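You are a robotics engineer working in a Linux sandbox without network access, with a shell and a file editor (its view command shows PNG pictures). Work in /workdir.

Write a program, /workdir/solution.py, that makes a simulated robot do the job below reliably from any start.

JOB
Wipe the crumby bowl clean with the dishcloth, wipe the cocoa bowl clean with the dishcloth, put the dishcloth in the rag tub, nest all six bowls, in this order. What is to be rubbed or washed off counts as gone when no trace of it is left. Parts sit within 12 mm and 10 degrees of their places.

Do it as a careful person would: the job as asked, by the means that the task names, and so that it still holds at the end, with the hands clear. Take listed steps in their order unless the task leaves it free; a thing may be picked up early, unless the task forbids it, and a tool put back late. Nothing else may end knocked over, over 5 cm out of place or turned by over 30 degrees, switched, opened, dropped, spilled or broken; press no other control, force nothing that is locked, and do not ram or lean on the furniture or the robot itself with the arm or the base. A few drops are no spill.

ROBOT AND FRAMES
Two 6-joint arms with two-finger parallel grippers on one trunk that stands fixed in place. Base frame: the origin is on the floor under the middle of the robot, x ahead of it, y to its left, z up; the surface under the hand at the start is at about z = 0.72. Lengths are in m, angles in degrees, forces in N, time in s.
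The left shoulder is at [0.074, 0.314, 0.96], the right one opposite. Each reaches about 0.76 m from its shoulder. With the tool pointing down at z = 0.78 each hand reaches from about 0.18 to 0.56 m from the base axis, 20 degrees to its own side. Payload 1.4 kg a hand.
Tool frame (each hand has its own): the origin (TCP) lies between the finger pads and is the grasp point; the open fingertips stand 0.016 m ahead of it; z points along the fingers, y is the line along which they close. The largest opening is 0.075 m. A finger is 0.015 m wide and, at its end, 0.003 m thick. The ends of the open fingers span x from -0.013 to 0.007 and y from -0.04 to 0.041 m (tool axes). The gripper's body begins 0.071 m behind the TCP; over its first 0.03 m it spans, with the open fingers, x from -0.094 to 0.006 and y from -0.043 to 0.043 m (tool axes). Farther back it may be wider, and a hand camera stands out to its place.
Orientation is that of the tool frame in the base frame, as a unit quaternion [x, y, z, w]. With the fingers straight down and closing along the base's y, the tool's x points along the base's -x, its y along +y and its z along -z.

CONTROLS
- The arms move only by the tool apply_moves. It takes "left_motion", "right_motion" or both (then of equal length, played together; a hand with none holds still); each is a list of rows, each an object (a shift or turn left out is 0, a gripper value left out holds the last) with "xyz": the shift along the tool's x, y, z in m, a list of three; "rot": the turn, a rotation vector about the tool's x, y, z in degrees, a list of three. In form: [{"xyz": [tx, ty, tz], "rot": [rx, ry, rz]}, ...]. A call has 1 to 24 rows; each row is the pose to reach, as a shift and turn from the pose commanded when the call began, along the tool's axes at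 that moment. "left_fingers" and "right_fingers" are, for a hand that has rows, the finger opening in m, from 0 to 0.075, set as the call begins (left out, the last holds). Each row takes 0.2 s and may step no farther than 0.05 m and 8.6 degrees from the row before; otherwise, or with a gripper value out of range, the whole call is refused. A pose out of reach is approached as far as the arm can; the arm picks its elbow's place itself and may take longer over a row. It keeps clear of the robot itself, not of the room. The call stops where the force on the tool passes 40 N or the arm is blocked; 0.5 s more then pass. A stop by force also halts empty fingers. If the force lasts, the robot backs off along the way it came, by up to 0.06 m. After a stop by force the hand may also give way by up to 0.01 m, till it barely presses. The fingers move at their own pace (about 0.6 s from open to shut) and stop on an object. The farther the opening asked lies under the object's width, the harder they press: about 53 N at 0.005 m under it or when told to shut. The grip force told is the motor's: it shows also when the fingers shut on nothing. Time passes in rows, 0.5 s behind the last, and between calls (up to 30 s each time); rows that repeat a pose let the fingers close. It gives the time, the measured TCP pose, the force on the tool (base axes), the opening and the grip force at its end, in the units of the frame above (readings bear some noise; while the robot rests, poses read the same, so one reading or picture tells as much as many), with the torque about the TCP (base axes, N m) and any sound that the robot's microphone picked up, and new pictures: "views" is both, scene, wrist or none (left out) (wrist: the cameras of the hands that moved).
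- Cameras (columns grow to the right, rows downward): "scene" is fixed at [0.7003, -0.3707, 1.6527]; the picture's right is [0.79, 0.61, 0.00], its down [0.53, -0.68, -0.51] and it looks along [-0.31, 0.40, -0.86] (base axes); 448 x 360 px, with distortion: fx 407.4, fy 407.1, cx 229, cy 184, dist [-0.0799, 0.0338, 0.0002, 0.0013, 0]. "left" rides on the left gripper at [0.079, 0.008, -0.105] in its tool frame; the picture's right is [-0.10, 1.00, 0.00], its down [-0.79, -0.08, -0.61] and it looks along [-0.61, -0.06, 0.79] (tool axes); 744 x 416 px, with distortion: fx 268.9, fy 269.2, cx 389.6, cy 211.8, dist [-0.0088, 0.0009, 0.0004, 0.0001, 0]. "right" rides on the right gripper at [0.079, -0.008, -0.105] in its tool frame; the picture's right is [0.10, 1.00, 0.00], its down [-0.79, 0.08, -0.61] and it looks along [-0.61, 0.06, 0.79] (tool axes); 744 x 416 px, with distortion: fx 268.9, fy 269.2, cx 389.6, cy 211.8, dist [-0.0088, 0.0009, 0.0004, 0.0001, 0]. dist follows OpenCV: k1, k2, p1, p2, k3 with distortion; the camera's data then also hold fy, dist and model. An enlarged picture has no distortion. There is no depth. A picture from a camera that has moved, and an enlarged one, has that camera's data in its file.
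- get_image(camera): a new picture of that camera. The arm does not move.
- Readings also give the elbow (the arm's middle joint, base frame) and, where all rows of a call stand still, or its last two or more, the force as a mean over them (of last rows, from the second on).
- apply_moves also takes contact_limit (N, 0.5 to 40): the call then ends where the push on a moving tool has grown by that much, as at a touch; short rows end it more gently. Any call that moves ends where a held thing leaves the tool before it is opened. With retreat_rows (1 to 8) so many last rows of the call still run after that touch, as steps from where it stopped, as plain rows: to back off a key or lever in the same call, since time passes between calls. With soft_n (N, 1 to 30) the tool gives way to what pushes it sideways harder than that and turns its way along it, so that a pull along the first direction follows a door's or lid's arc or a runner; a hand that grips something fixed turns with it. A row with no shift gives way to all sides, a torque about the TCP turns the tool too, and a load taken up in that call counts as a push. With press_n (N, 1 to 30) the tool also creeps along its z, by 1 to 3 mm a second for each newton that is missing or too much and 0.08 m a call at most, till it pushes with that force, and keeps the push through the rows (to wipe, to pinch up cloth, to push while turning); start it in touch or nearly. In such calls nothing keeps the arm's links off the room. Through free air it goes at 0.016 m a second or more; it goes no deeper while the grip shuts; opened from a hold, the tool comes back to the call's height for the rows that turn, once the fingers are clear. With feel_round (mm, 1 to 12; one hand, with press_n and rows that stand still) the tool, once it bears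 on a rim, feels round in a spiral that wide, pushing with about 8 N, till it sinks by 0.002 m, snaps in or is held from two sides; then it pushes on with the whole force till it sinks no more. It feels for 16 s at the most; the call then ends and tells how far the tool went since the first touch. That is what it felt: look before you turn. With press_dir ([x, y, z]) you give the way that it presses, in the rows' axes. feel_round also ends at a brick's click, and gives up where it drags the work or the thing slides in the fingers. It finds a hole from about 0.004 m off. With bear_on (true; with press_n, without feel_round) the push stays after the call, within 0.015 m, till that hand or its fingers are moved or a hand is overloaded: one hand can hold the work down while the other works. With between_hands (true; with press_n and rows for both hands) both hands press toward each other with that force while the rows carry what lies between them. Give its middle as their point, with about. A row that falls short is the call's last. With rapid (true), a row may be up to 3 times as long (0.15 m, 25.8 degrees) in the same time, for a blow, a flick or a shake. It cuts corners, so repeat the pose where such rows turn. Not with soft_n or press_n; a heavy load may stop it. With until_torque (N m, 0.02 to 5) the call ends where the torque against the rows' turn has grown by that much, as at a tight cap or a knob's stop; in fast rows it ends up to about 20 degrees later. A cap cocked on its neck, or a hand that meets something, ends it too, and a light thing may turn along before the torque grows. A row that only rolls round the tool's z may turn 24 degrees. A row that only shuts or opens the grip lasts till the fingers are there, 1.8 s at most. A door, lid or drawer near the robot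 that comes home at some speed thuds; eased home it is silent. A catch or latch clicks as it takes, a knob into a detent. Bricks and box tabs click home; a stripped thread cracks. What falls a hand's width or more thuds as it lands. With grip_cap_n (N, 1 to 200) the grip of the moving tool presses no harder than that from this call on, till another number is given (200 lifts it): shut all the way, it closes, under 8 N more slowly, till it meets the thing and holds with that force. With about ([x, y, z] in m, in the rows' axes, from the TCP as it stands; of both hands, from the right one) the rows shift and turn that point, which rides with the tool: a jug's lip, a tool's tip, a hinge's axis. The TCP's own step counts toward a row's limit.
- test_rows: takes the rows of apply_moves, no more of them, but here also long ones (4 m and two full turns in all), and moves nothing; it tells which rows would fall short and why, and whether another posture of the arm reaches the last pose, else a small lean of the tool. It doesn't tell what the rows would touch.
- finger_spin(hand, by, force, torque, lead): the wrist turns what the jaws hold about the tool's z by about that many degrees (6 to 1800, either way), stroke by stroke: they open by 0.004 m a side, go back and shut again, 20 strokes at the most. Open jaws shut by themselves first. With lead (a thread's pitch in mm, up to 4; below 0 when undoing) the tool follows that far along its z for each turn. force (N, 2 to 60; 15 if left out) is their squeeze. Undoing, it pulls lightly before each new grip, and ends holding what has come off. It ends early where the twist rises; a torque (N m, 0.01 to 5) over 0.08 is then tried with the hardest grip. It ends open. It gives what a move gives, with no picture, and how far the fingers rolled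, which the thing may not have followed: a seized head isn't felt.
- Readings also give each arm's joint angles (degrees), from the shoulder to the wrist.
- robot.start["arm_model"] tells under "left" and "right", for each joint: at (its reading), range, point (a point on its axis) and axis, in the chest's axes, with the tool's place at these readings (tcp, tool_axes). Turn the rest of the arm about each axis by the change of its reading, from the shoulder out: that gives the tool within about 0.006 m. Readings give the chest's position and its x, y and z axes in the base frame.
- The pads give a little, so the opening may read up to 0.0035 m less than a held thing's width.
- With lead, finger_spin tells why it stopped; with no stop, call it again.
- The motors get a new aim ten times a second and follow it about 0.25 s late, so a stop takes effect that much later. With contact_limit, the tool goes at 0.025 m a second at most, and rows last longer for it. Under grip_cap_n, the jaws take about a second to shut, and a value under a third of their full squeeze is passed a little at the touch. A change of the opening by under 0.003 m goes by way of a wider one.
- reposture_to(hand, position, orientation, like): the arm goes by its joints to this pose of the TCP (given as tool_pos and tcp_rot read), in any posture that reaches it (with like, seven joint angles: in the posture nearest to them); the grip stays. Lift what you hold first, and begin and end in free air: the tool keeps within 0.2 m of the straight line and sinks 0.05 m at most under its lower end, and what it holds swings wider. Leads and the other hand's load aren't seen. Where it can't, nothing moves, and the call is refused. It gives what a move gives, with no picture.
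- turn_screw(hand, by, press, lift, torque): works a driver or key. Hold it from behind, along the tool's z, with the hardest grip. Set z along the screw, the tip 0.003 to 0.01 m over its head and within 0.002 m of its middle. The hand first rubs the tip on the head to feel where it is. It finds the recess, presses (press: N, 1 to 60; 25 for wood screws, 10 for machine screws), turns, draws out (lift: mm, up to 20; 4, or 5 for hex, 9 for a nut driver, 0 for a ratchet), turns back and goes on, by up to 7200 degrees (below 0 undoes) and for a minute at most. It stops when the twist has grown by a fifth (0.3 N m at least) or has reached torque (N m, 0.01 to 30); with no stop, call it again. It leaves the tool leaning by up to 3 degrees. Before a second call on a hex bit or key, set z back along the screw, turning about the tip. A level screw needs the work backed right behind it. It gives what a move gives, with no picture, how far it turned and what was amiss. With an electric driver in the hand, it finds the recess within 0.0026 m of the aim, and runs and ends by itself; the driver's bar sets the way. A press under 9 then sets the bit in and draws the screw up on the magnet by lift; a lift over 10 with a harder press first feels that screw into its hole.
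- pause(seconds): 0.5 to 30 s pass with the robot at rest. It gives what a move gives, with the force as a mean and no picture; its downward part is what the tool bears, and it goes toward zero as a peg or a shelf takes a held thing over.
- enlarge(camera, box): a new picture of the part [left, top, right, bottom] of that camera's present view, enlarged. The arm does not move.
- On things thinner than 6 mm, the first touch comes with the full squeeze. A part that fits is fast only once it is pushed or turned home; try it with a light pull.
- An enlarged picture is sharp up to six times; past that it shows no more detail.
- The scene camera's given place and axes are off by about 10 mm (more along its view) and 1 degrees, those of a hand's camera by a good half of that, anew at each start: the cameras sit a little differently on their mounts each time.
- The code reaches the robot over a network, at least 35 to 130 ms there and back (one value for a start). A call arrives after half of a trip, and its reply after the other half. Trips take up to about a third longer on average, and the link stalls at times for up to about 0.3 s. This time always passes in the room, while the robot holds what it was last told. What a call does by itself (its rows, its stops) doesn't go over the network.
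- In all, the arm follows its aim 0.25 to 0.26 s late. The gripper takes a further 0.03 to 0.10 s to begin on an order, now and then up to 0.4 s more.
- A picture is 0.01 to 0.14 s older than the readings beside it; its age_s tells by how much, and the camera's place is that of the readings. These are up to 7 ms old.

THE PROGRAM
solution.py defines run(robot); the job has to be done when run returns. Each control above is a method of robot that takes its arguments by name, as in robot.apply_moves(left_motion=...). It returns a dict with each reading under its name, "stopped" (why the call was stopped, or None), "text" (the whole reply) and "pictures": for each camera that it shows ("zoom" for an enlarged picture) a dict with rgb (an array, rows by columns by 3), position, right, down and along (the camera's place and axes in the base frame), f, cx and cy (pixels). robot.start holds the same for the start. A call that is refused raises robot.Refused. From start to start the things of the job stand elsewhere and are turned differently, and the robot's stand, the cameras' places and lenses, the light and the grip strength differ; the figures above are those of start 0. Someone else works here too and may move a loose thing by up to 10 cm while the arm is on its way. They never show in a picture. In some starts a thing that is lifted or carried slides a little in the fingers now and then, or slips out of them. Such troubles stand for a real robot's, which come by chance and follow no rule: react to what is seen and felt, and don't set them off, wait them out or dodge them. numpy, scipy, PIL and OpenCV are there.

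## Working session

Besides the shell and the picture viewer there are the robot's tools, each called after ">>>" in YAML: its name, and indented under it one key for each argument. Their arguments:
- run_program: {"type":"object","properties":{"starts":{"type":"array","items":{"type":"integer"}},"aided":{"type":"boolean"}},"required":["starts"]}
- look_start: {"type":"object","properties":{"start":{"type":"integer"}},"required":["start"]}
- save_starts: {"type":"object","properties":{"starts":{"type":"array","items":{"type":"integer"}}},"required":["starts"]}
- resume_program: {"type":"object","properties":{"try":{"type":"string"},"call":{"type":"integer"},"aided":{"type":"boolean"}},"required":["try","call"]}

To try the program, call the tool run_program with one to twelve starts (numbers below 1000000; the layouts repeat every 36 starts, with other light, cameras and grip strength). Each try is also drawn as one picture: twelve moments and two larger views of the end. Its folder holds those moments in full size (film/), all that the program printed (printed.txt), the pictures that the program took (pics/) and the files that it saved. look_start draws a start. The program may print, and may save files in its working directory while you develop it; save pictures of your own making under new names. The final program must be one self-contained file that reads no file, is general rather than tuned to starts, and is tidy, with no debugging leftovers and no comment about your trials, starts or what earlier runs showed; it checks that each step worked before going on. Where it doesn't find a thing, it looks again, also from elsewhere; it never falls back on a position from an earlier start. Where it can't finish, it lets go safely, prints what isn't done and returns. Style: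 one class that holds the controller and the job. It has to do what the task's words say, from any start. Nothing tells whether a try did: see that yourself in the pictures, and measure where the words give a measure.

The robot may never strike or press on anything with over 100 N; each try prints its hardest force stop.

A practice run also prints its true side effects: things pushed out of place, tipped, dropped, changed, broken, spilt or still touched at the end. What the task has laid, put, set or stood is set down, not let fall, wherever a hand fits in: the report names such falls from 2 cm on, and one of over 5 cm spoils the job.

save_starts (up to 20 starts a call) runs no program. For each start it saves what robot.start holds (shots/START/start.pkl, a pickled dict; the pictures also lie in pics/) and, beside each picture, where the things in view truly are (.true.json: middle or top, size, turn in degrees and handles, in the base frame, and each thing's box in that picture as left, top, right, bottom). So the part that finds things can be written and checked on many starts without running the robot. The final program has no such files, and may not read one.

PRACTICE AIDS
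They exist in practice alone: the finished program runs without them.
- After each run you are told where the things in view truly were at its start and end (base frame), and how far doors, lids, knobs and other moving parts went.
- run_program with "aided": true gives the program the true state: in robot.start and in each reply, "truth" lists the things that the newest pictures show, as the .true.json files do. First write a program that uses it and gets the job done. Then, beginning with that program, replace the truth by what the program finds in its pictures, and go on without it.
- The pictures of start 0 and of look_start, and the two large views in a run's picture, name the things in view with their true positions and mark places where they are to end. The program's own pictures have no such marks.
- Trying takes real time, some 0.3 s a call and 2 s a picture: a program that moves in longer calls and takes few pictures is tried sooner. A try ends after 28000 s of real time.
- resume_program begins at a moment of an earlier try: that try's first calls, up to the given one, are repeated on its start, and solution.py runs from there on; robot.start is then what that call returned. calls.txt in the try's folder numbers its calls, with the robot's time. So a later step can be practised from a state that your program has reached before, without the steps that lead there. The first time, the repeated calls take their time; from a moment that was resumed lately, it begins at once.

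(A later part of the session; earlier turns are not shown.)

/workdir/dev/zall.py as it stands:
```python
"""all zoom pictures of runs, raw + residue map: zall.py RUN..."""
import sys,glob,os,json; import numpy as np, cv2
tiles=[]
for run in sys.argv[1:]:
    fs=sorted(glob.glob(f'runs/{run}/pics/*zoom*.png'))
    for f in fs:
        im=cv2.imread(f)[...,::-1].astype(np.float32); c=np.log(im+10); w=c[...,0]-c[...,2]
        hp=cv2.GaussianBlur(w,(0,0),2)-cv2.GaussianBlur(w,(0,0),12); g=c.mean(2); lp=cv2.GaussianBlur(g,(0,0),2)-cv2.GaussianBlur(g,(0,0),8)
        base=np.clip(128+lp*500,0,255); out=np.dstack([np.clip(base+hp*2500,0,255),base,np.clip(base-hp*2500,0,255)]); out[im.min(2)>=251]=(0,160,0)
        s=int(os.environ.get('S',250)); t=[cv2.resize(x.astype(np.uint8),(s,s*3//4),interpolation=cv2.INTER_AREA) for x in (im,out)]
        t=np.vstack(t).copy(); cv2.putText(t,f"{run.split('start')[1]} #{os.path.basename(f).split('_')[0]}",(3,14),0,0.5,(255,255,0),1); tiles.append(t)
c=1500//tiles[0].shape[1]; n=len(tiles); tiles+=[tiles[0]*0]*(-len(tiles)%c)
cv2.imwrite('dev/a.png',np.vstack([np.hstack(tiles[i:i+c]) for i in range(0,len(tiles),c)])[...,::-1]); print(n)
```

View /workdir/dev/a.png

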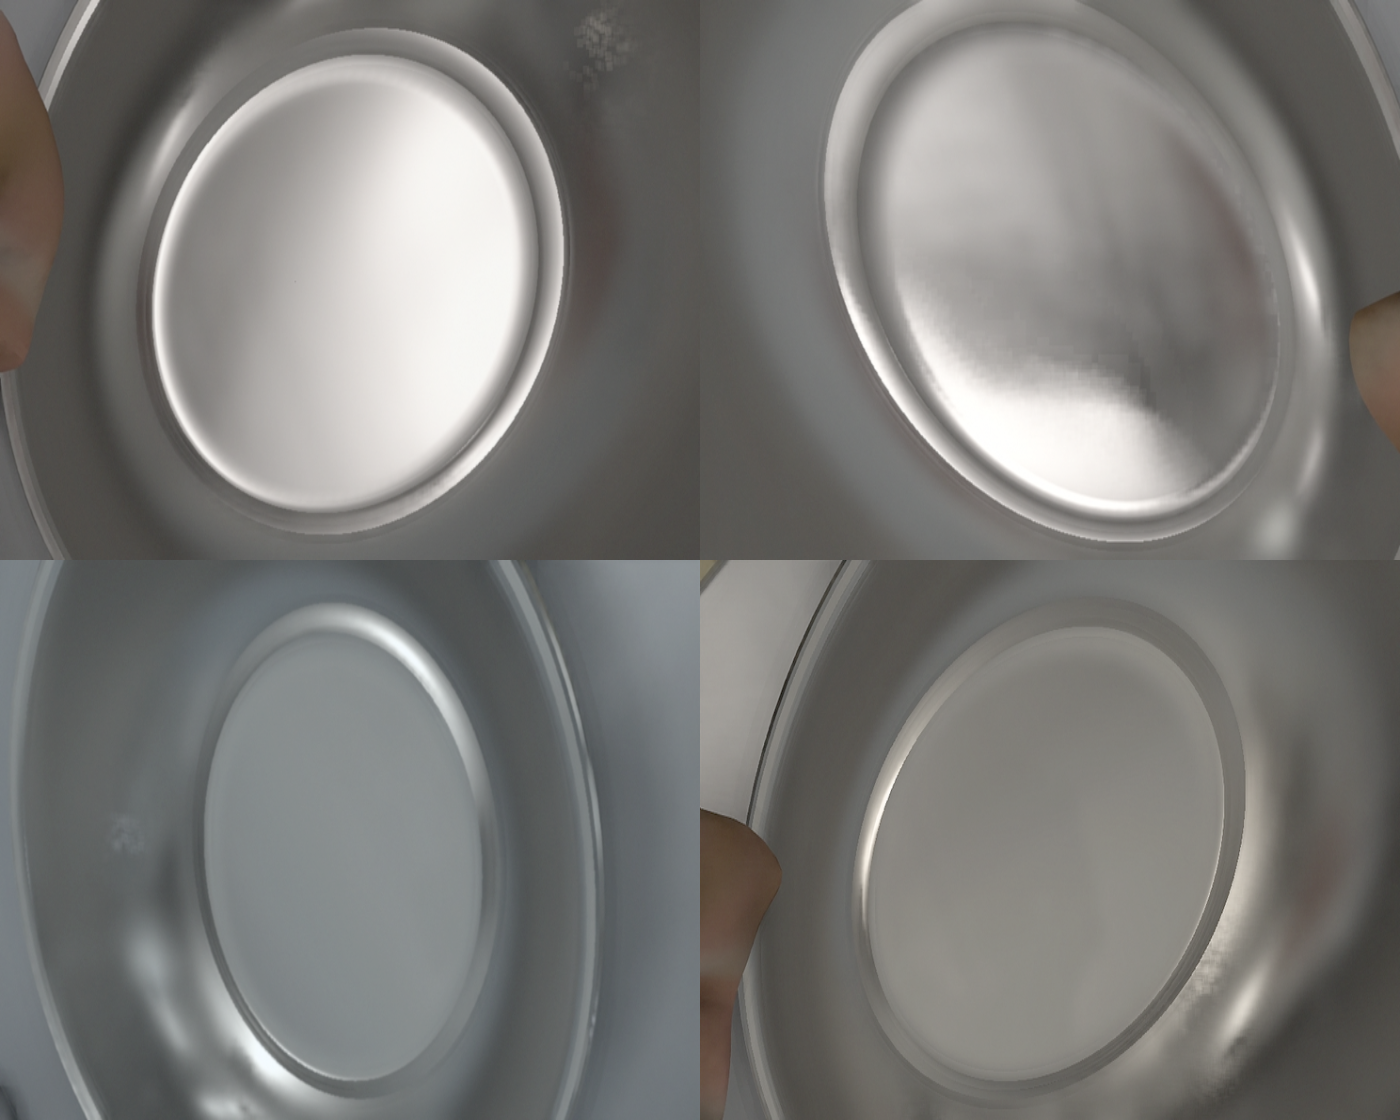

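>>> run_program:
  starts: [200,201,202,203,204,205,206,207,208,209,210,211]
  aided: false

```text
start 200: the program ran to its end; ended at 379 s after 248 calls; force stops 0; side effects: none; picture: runs/026_start200/film.png
truly, at the start (base frame, m): dishcloth middle [0.315, -0.398, 0.725]; crumby bowl middle [0.463, -0.01, 0.75], turned -90.0 degrees; cocoa bowl middle [0.319, -0.231, 0.747], turned -92.0 degrees; rag tub top [0.554, -0.258, 0.724], turned -124.0 degrees; prep bowl middle [0.317, 0.185, 0.745], turned -93.0 degrees; prep bowl middle [0.683, 0.168, 0.743], turned 120.0 degrees; prep bowl middle [0.431, 0.372, 0.74], turned -28.0 degrees; prep bowl middle [0.259, -0.049, 0.738], turned -84.0 degrees; empty tray trolley middle [0.5, 0.82, 0.937], turned 0.0 degrees; rag tub middle [0.554, -0.258, 0.758], turned -124.0 degrees
truly, at the end (base frame, m): dishcloth middle [0.558, -0.255, 0.736]; crumby bowl middle [0.476, -0.032, 0.75], turned -86.0 degrees; cocoa bowl middle [0.478, -0.035, 0.749], turned -137.0 degrees; rag tub top [0.554, -0.258, 0.724], turned -124.0 degrees; prep bowl middle [0.475, -0.032, 0.749], turned -92.0 degrees; prep bowl middle [0.474, -0.034, 0.749], turned 115.0 degrees; prep bowl middle [0.474, -0.037, 0.749], turned -59.0 degrees; prep bowl middle [0.472, -0.033, 0.749], turned -119.0 degrees; rag tub middle [0.554, -0.258, 0.758], turned -124.0 degrees
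truly, parts that move: pastry box lid flap turns from 90 (shut) to 0 (open) degrees: 0 at the start, 0 to 0 on the way, 0 at the end; pastry box left lid wing turns from 90 (shut) to 0 (open) degrees: 0 at the start, 0 to 0 on the way, 0 at the end; pastry box lid turns from 90 (shut) to 0 (open) degrees: 0 at the start, 0 to 0 on the way, 0 at the end; pastry box right lid wing turns from 90 (shut) to 0 (open) degrees: 0 at the start, 0 to 0 on the way, 0 at the end
All steps are done.

start 201: the program ran to its end; ended at 286 s after 197 calls; force stops 0; side effects: none; picture: runs/026_start201/film.png
truly, at the start (base frame, m): dishcloth middle [0.315, -0.298, 0.725]; crumby bowl middle [0.463, 0.09, 0.75], turned -90.0 degrees; cocoa bowl middle [0.332, -0.11, 0.747], turned -90.0 degrees; rag tub top [0.527, -0.222, 0.724], turned -80.0 degrees; prep bowl middle [0.363, 0.304, 0.745], turned -85.0 degrees; prep bowl middle [0.553, 0.302, 0.743], turned 2.0 degrees; prep bowl middle [0.364, 0.472, 0.74], turned 83.0 degrees; prep bowl middle [0.275, 0.133, 0.738], turned -113.0 degrees; rag tub middle [0.527, -0.222, 0.758], turned -80.0 degrees
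truly, at the end (base frame, m): dishcloth middle [0.528, -0.222, 0.737]; crumby bowl middle [0.477, 0.074, 0.75], turned -54.0 degrees; cocoa bowl middle [0.48, 0.076, 0.749], turned -104.0 degrees; rag tub top [0.527, -0.222, 0.724], turned -80.0 degrees; prep bowl middle [0.476, 0.076, 0.749], turned -114.0 degrees; prep bowl middle [0.478, 0.074, 0.749], turned -1.0 degrees; prep bowl middle [0.481, 0.078, 0.749], turned 82.0 degrees; prep bowl middle [0.478, 0.074, 0.749], turned -96.0 degrees; pastry box lid flap middle [0.42, -0.591, 0.721], turned to 0.0 degrees (shut 90.0, open 0.0); rag tub middle [0.527, -0.222, 0.758], turned -80.0 degrees; pastry box left lid wing middle [0.329, -0.684, 0.721], turned to 0.0 degrees (shut 90.0, open 0.0)
truly, parts that move: pastry box lid flap turns from 90 (shut) to 0 (open) degrees: 0 at the start, 0 to 0 on the way, 0 at the end; pastry box left lid wing turns from 90 (shut) to 0 (open) degrees: 0 at the start, 0 to 0 on the way, 0 at the end; pastry box lid turns from 90 (shut) to 0 (open) degrees: 0 at the start, 0 to 0 on the way, 0 at the end; pastry box right lid wing turns from 90 (shut) to 0 (open) degrees: 0 at the start, 0 to 0 on the way, 0 at the end
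All steps are done.

start 202: the program ran to its end; ended at 304 s after 213 calls; force stops 0; side effects: none; picture: runs/026_start202/film.png
truly, at the start (base frame, m): dishcloth middle [0.315, -0.448, 0.725]; crumby bowl middle [0.463, -0.06, 0.75], turned -90.0 degrees; cocoa bowl middle [0.312, -0.273, 0.747], turned -93.0 degrees; rag tub top [0.537, -0.352, 0.724], turned -59.0 degrees; prep bowl middle [0.308, 0.143, 0.745], turned -84.0 degrees; prep bowl middle [0.519, 0.268, 0.743], turned -43.0 degrees; prep bowl middle [0.341, 0.31, 0.74], turned -83.0 degrees; prep bowl middle [0.283, -0.038, 0.738], turned -71.0 degrees; rag tub middle [0.537, -0.352, 0.758], turned -59.0 degrees; empty tray trolley middle [0.5, 0.77, 0.937], turned 0.0 degrees
truly, at the end (base frame, m): dishcloth middle [0.533, -0.348, 0.736]; crumby bowl middle [0.483, -0.052, 0.75], turned -91.0 degrees; cocoa bowl middle [0.484, -0.055, 0.749], turned -90.0 degrees; rag tub top [0.537, -0.352, 0.724], turned -59.0 degrees; prep bowl middle [0.483, -0.053, 0.749], turned -89.0 degrees; prep bowl middle [0.483, -0.053, 0.749], turned -85.0 degrees; prep bowl middle [0.486, -0.048, 0.749], turned -131.0 degrees; prep bowl middle [0.487, -0.052, 0.749], turned -38.0 degrees; rag tub middle [0.537, -0.352, 0.758], turned -59.0 degrees
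truly, parts that move: pastry box lid flap turns from 90 (shut) to 0 (open) degrees: 0 at the start, 0 to 0 on the way, 0 at the end; pastry box left lid wing turns from 90 (shut) to 0 (open) degrees: 0 at the start, 0 to 0 on the way, 0 at the end; pastry box lid turns from 90 (shut) to 0 (open) degrees: 0 at the start, 0 to 0 on the way, 0 at the end; pastry box right lid wing turns from 90 (shut) to 0 (open) degrees: 0 at the start, 0 to 0 on the way, 0 at the end
All steps are done.

start 203: the program ran to its end; ended at 313 s after 208 calls; force stops 0; side effects: none; picture: runs/026_start203/film.png
truly, at the start (base frame, m): dishcloth middle [0.265, -0.298, 0.725]; crumby bowl middle [0.413, 0.09, 0.75], turned -90.0 degrees; cocoa bowl middle [0.282, -0.11, 0.747], turned -90.0 degrees; rag tub top [0.522, -0.224, 0.724], turned -105.0 degrees; prep bowl middle [0.255, 0.286, 0.745], turned -94.0 degrees; prep bowl middle [0.535, 0.41, 0.743], turned 154.0 degrees; prep bowl middle [0.265, 0.464, 0.74], turned 103.0 degrees; prep bowl middle [0.221, 0.111, 0.738], turned -112.0 degrees; rag tub middle [0.522, -0.224, 0.758], turned -105.0 degrees
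truly, at the end (base frame, m): dishcloth middle [0.525, -0.224, 0.738]; crumby bowl middle [0.457, 0.106, 0.75], turned -87.0 degrees; cocoa bowl middle [0.458, 0.111, 0.749], turned -104.0 degrees; rag tub top [0.522, -0.224, 0.724], turned -105.0 degrees; prep bowl middle [0.456, 0.106, 0.749], turned -60.0 degrees; prep bowl middle [0.461, 0.105, 0.749], turned 119.0 degrees; prep bowl middle [0.458, 0.109, 0.749], turned 27.0 degrees; prep bowl middle [0.456, 0.106, 0.749], turned -12.0 degrees; pastry box lid flap middle [0.37, -0.591, 0.721], turned to 0.0 degrees (shut 90.0, open 0.0); rag tub middle [0.522, -0.224, 0.758], turned -105.0 degrees; pastry box left lid wing middle [0.279, -0.684, 0.721], turned to 0.0 degrees (shut 90.0, open 0.0); pastry box lid middle [0.37, -0.686, 0.721], turned to 0.0 degrees (shut 90.0, open 0.0)
truly, parts that move: pastry box lid flap turns from 90 (shut) to 0 (open) degrees: 0 at the start, 0 to 0 on the way, 0 at the end; pastry box left lid wing turns from 90 (shut) to 0 (open) degrees: 0 at the start, 0 to 0 on the way, 0 at the end; pastry box lid turns from 90 (shut) to 0 (open) degrees: 0 at the start, 0 to 0 on the way, 0 at the end; pastry box right lid wing turns from 90 (shut) to 0 (open) degrees: 0 at the start, 0 to 0 on the way, 0 at the end
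All steps are done.

start 204: the program ran to its end; ended at 383 s after 257 calls; force stops 0; side effects: none; picture: runs/026_start204/film.png
truly, at the start (base frame, m): dishcloth middle [0.415, -0.248, 0.725]; crumby bowl middle [0.563, 0.14, 0.75], turned -90.0 degrees; cocoa bowl middle [0.42, -0.069, 0.747], turned -87.0 degrees; rag tub top [0.624, -0.142, 0.724], turned -78.0 degrees; prep bowl middle [0.427, 0.365, 0.745], turned -90.0 degrees; prep bowl middle [0.661, 0.399, 0.743], turned 27.0 degrees; prep bowl middle [0.433, 0.538, 0.74], turned 96.0 degrees; prep bowl middle [0.381, 0.201, 0.738], turned -110.0 degrees; rag tub middle [0.624, -0.142, 0.758], turned -78.0 degrees
truly, at the end (base frame, m): dishcloth middle [0.629, -0.142, 0.737]; crumby bowl middle [0.453, 0.133, 0.75], turned -41.0 degrees; cocoa bowl middle [0.455, 0.138, 0.749], turned -85.0 degrees; rag tub top [0.624, -0.142, 0.724], turned -78.0 degrees; prep bowl middle [0.454, 0.134, 0.749], turned -88.0 degrees; prep bowl middle [0.453, 0.133, 0.749], turned 25.0 degrees; prep bowl middle [0.454, 0.134, 0.749], turned 64.0 degrees; prep bowl middle [0.455, 0.139, 0.749], turned -49.0 degrees; pastry box left lid wing middle [0.429, -0.634, 0.721], turned to 0.0 degrees (shut 90.0, open 0.0); pastry box lid flap middle [0.52, -0.541, 0.721], turned to 0.0 degrees (shut 90.0, open 0.0)
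truly, parts that move: pastry box lid flap turns from 90 (shut) to 0 (open) degrees: 0 at the start, 0 to 0 on the way, 0 at the end; pastry box left lid wing turns from 90 (shut) to 0 (open) degrees: 0 at the start, 0 to 0 on the way, 0 at the end; pastry box lid turns from 90 (shut) to 0 (open) degrees: 0 at the start, 0 to 0 on the way, 0 at the end; pastry box right lid wing turns from 90 (shut) to 0 (open) degrees: 0 at the start, 0 to 0 on the way, 0 at the end
All steps are done.

start 205: the program ran to its end; ended at 291 s after 191 calls; force stops 0; side effects: none; picture: runs/026_start205/film.png
truly, at the start (base frame, m): dishcloth middle [0.365, -0.398, 0.725]; crumby bowl middle [0.513, -0.01, 0.75], turned -90.0 degrees; cocoa bowl middle [0.382, -0.21, 0.747], turned -90.0 degrees; rag tub top [0.688, -0.268, 0.724], turned -124.0 degrees; prep bowl middle [0.374, 0.197, 0.745], turned -99.0 degrees; prep bowl middle [0.605, 0.248, 0.743], turned 111.0 degrees; prep bowl middle [0.35, 0.383, 0.74], turned 144.0 degrees; prep bowl middle [0.307, -0.05, 0.738], turned -93.0 degrees; rag tub middle [0.688, -0.268, 0.758], turned -124.0 degrees
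truly, at the end (base frame, m): dishcloth middle [0.695, -0.267, 0.736]; crumby bowl middle [0.513, -0.009, 0.75], turned -90.0 degrees; cocoa bowl middle [0.514, -0.008, 0.749], turned -91.0 degrees; rag tub top [0.688, -0.268, 0.724], turned -124.0 degrees; prep bowl middle [0.514, -0.007, 0.749], turned -120.0 degrees; prep bowl middle [0.512, -0.01, 0.749], turned 106.0 degrees; prep bowl middle [0.514, -0.012, 0.749], turned 83.0 degrees; prep bowl middle [0.517, -0.008, 0.749], turned -112.0 degrees
truly, parts that move: pastry box lid flap turns from 90 (shut) to 0 (open) degrees: 0 at the start, 0 to 0 on the way, 0 at the end; pastry box lid turns from 90 (shut) to 0 (open) degrees: 0 at the start, 0 to 0 on the way, 0 at the end; pastry box left lid wing turns from 90 (shut) to 0 (open) degrees: 0 at the start, 0 to 0 on the way, 0 at the end; pastry box right lid wing turns from 90 (shut) to 0 (open) degrees: 0 at the start, 0 to 0 on the way, 0 at the end
All steps are done.

start 206: the program ran to its end; ended at 282 s after 192 calls; force stops 0; side effects: none; picture: runs/026_start206/film.png
truly, at the start (base frame, m): dishcloth middle [0.365, -0.348, 0.725]; crumby bowl middle [0.513, 0.04, 0.75], turned -90.0 degrees; cocoa bowl middle [0.382, -0.16, 0.747], turned -90.0 degrees; rag tub top [0.665, -0.22, 0.724], turned -78.0 degrees; prep bowl middle [0.352, 0.239, 0.745], turned -93.0 degrees; prep bowl middle [0.552, 0.249, 0.743], turned -89.0 degrees; prep bowl middle [0.598, 0.402, 0.74], turned -91.0 degrees; prep bowl middle [0.323, 0.066, 0.738], turned -89.0 degrees
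truly, at the end (base frame, m): dishcloth middle [0.666, -0.216, 0.738]; crumby bowl middle [0.513, 0.041, 0.75], turned -89.0 degrees; cocoa bowl middle [0.515, 0.046, 0.749], turned -92.0 degrees; rag tub top [0.665, -0.22, 0.724], turned -78.0 degrees; prep bowl middle [0.515, 0.043, 0.749], turned -61.0 degrees; prep bowl middle [0.511, 0.045, 0.749], turned -90.0 degrees; prep bowl middle [0.514, 0.044, 0.749], turned -124.0 degrees; prep bowl middle [0.515, 0.04, 0.749], turned -83.0 degrees
truly, parts that move: pastry box lid flap turns from 90 (shut) to 0 (open) degrees: 0 at the start, 0 to 0 on the way, 0 at the end; pastry box lid turns from 90 (shut) to 0 (open) degrees: 0 at the start, 0 to 0 on the way, 0 at the end; pastry box left lid wing turns from 90 (shut) to 0 (open) degrees: 0 at the start, 0 to 0 on the way, 0 at the end; pastry box right lid wing turns from 90 (shut) to 0 (open) degrees: 0 at the start, 0 to 0 on the way, 0 at the end
All steps are done.

start 207: the program ran to its end; ended at 395 s after 272 calls; force stops 0; side effects: none; picture: runs/026_start207/film.png
truly, at the start (base frame, m): dishcloth middle [0.415, -0.298, 0.725]; crumby bowl middle [0.563, 0.09, 0.75], turned -90.0 degrees; cocoa bowl middle [0.432, -0.11, 0.747], turned -90.0 degrees; rag tub top [0.717, -0.195, 0.724], turned -82.0 degrees; prep bowl middle [0.475, 0.299, 0.745], turned -84.0 degrees; prep bowl middle [0.71, 0.307, 0.743], turned -167.0 degrees; prep bowl middle [0.498, 0.496, 0.74], turned 112.0 degrees; prep bowl middle [0.391, 0.128, 0.738], turned -94.0 degrees
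truly, at the end (base frame, m): dishcloth middle [0.723, -0.191, 0.739]; crumby bowl middle [0.481, 0.093, 0.75], turned -50.0 degrees; cocoa bowl middle [0.485, 0.093, 0.749], turned -84.0 degrees; rag tub top [0.717, -0.195, 0.724], turned -82.0 degrees; prep bowl middle [0.485, 0.091, 0.749], turned -78.0 degrees; prep bowl middle [0.483, 0.089, 0.749], turned 163.0 degrees; prep bowl middle [0.482, 0.093, 0.749], turned 52.0 degrees; prep bowl middle [0.482, 0.089, 0.749], turned -61.0 degrees
truly, parts that move: pastry box lid flap turns from 90 (shut) to 0 (open) degrees: 0 at the start, 0 to 0 on the way, 0 at the end; pastry box left lid wing turns from 90 (shut) to 0 (open) degrees: 0 at the start, 0 to 0 on the way, 0 at the end; pastry box lid turns from 90 (shut) to 0 (open) degrees: 0 at the start, 0 to 0 on the way, 0 at the end; pastry box right lid wing turns from 90 (shut) to 0 (open) degrees: 0 at the start, 0 to 0 on the way, 0 at the end
All steps are done.

start 208: the program ran to its end; ended at 334 s after 220 calls; force stops 0; side effects: none; picture: runs/026_start208/film.png
truly, at the start (base frame, m): dishcloth middle [0.415, -0.398, 0.725]; crumby bowl middle [0.563, -0.01, 0.75], turned -90.0 degrees; cocoa bowl middle [0.426, -0.22, 0.747], turned -91.0 degrees; rag tub top [0.648, -0.264, 0.724], turned -53.0 degrees; prep bowl middle [0.405, 0.211, 0.745], turned -87.0 degrees; prep bowl middle [0.702, 0.217, 0.743], turned 70.0 degrees; prep bowl middle [0.375, 0.385, 0.74], turned -164.0 degrees; prep bowl middle [0.366, -0.056, 0.738], turned -77.0 degrees; empty tray trolley middle [0.6, 0.82, 0.937], turned 0.0 degrees
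truly, at the end (base frame, m): dishcloth middle [0.65, -0.259, 0.737]; crumby bowl middle [0.578, -0.077, 0.75], turned -62.0 degrees; cocoa bowl middle [0.576, -0.074, 0.749], turned -90.0 degrees; prep bowl middle [0.578, -0.074, 0.749], turned -125.0 degrees; prep bowl middle [0.576, -0.072, 0.749], turned 53.0 degrees; prep bowl middle [0.579, -0.076, 0.749], turned 117.0 degrees; prep bowl middle [0.581, -0.073, 0.749], turned -77.0 degrees
truly, parts that move: pastry box lid flap turns from 90 (shut) to 0 (open) degrees: 0 at the start, 0 to 0 on the way, 0 at the end; pastry box left lid wing turns from 90 (shut) to 0 (open) degrees: 0 at the start, 0 to 0 on the way, 0 at the end; pastry box lid turns from 90 (shut) to 0 (open) degrees: 0 at the start, 0 to 0 on the way, 0 at the end; pastry box right lid wing turns from 90 (shut) to 0 (open) degrees: 0 at the start, 0 to 0 on the way, 0 at the end
All steps are done.

start 209: the program ran to its end; ended at 375 s after 239 calls; force stops 0; side effects: none; picture: runs/026_start209/film.png
truly, at the start (base frame, m): dishcloth middle [0.365, -0.448, 0.725]; crumby bowl middle [0.513, -0.06, 0.75], turned -90.0 degrees; cocoa bowl middle [0.367, -0.277, 0.747], turned -89.0 degrees; rag tub top [0.616, -0.328, 0.724], turned -120.0 degrees; prep bowl middle [0.361, 0.147, 0.745], turned -83.0 degrees; prep bowl middle [0.613, 0.193, 0.743], turned -23.0 degrees; prep bowl middle [0.357, 0.336, 0.74], turned 156.0 degrees; prep bowl middle [0.306, -0.097, 0.738], turned -94.0 degrees; rag tub middle [0.616, -0.328, 0.758], turned -120.0 degrees
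truly, at the end (base frame, m): dishcloth middle [0.617, -0.329, 0.737]; crumby bowl middle [0.514, -0.06, 0.75], turned -90.0 degrees; cocoa bowl middle [0.516, -0.057, 0.749], turned -94.0 degrees; rag tub top [0.616, -0.328, 0.724], turned -120.0 degrees; prep bowl middle [0.511, -0.057, 0.749], turned -88.0 degrees; prep bowl middle [0.51, -0.057, 0.749], turned -18.0 degrees; prep bowl middle [0.513, -0.06, 0.749], turned 95.0 degrees; prep bowl middle [0.517, -0.058, 0.749], turned -128.0 degrees
truly, parts that move: pastry box lid flap turns from 90 (shut) to 0 (open) degrees: 0 at the start, 0 to 0 on the way, 0 at the end; pastry box left lid wing turns from 90 (shut) to 0 (open) degrees: 0 at the start, 0 to 0 on the way, 0 at the end; pastry box lid turns from 90 (shut) to 0 (open) degrees: 0 at the start, 0 to 0 on the way, 0 at the end; pastry box right lid wing turns from 90 (shut) to 0 (open) degrees: 0 at the start, 0 to 0 on the way, 0 at the end
All steps are done.

start 210: the program ran to its end; ended at 327 s after 206 calls; force stops 0; side effects: none; picture: runs/026_start210/film.png
truly, at the start (base frame, m): dishcloth middle [0.365, -0.348, 0.725]; crumby bowl middle [0.513, 0.04, 0.75], turned -90.0 degrees; cocoa bowl middle [0.368, -0.177, 0.747], turned -96.0 degrees; rag tub top [0.618, -0.185, 0.724], turned -63.0 degrees; prep bowl middle [0.36, 0.239, 0.745], turned -93.0 degrees; prep bowl middle [0.638, 0.307, 0.743], turned -122.0 degrees; prep bowl middle [0.367, 0.425, 0.74], turned -165.0 degrees; prep bowl middle [0.325, 0.073, 0.738], turned -64.0 degrees; rag tub middle [0.618, -0.185, 0.758], turned -63.0 degrees
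truly, at the end (base frame, m): dishcloth middle [0.617, -0.183, 0.735]; crumby bowl middle [0.523, 0.02, 0.75], turned -64.0 degrees; cocoa bowl middle [0.525, 0.023, 0.749], turned -95.0 degrees; prep bowl middle [0.525, 0.022, 0.749], turned -89.0 degrees; prep bowl middle [0.521, 0.021, 0.749], turned -118.0 degrees; prep bowl middle [0.52, 0.026, 0.749], turned 153.0 degrees; prep bowl middle [0.521, 0.023, 0.749], turned -66.0 degrees
truly, parts that move: pastry box lid flap turns from 90 (shut) to 0 (open) degrees: 0 at the start, 0 to 0 on the way, 0 at the end; pastry box left lid wing turns from 90 (shut) to 0 (open) degrees: 0 at the start, 0 to 0 on the way, 0 at the end; pastry box lid turns from 90 (shut) to 0 (open) degrees: 0 at the start, 0 to 0 on the way, 0 at the end; pastry box right lid wing turns from 90 (shut) to 0 (open) degrees: 0 at the start, 0 to 0 on the way, 0 at the end
All steps are done.

start 211: the program ran to its end; ended at 298 s after 199 calls; force stops 0; side effects: none; picture: runs/026_start211/film.png
truly, at the start (base frame, m): dishcloth middle [0.265, -0.348, 0.725]; crumby bowl middle [0.413, 0.04, 0.75], turned -90.0 degrees; cocoa bowl middle [0.269, -0.183, 0.747], turned -92.0 degrees; rag tub top [0.509, -0.25, 0.724], turned -108.0 degrees; prep bowl middle [0.269, 0.245, 0.745], turned -87.0 degrees; prep bowl middle [0.474, 0.261, 0.743], turned -95.0 degrees; prep bowl middle [0.267, 0.433, 0.74], turned 147.0 degrees; prep bowl middle [0.209, 0.036, 0.738], turned -82.0 degrees; rag tub middle [0.509, -0.25, 0.758], turned -108.0 degrees
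truly, at the end (base frame, m): dishcloth middle [0.511, -0.245, 0.735]; crumby bowl middle [0.413, 0.039, 0.75], turned -90.0 degrees; cocoa bowl middle [0.413, 0.044, 0.749], turned -90.0 degrees; rag tub top [0.509, -0.25, 0.724], turned -108.0 degrees; prep bowl middle [0.414, 0.041, 0.749], turned -74.0 degrees; prep bowl middle [0.416, 0.038, 0.749], turned -123.0 degrees; prep bowl middle [0.421, 0.041, 0.749], turned 79.0 degrees; prep bowl middle [0.42, 0.037, 0.749], turned -3.0 degrees; rag tub middle [0.509, -0.25, 0.758], turned -108.0 degrees; pastry box lid flap middle [0.37, -0.641, 0.721], turned to 0.0 degrees (shut 90.0, open 0.0)
truly, parts that move: pastry box lid flap turns from 90 (shut) to 0 (open) degrees: 0 at the start, 0 to 0 on the way, 0 at the end; pastry box left lid wing turns from 90 (shut) to 0 (open) degrees: 0 at the start, 0 to 0 on the way, 0 at the end; pastry box lid turns from 90 (shut) to 0 (open) degrees: 0 at the start, 0 to 0 on the way, 0 at the end; pastry box right lid wing turns from 90 (shut) to 0 (open) degrees: 0 at the start, 0 to 0 on the way, 0 at the end
All steps are done.
```

```bash
cd /workdir && cp solution.py dev/solution_026.py && S=185 OMP_NUM_THREADS=1 python dev/zall.py $(ls runs | grep ^026_) | tail -5; ls runs/026_start200 runs/026_start200/film
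```

```text
34
runs/026_start200:
calls.txt
film
film.png
pics
printed.txt
solution.py

runs/026_start200/film:
00_0s.png
01_27s.png
02_52s.png
03_86s.png
04_111s.png
05_134s.png
06_162s.png
07_191s.png
08_226s.png
09_281s.png
10_333s.png
11_379s.png
```

View /workdir/dev/a.png

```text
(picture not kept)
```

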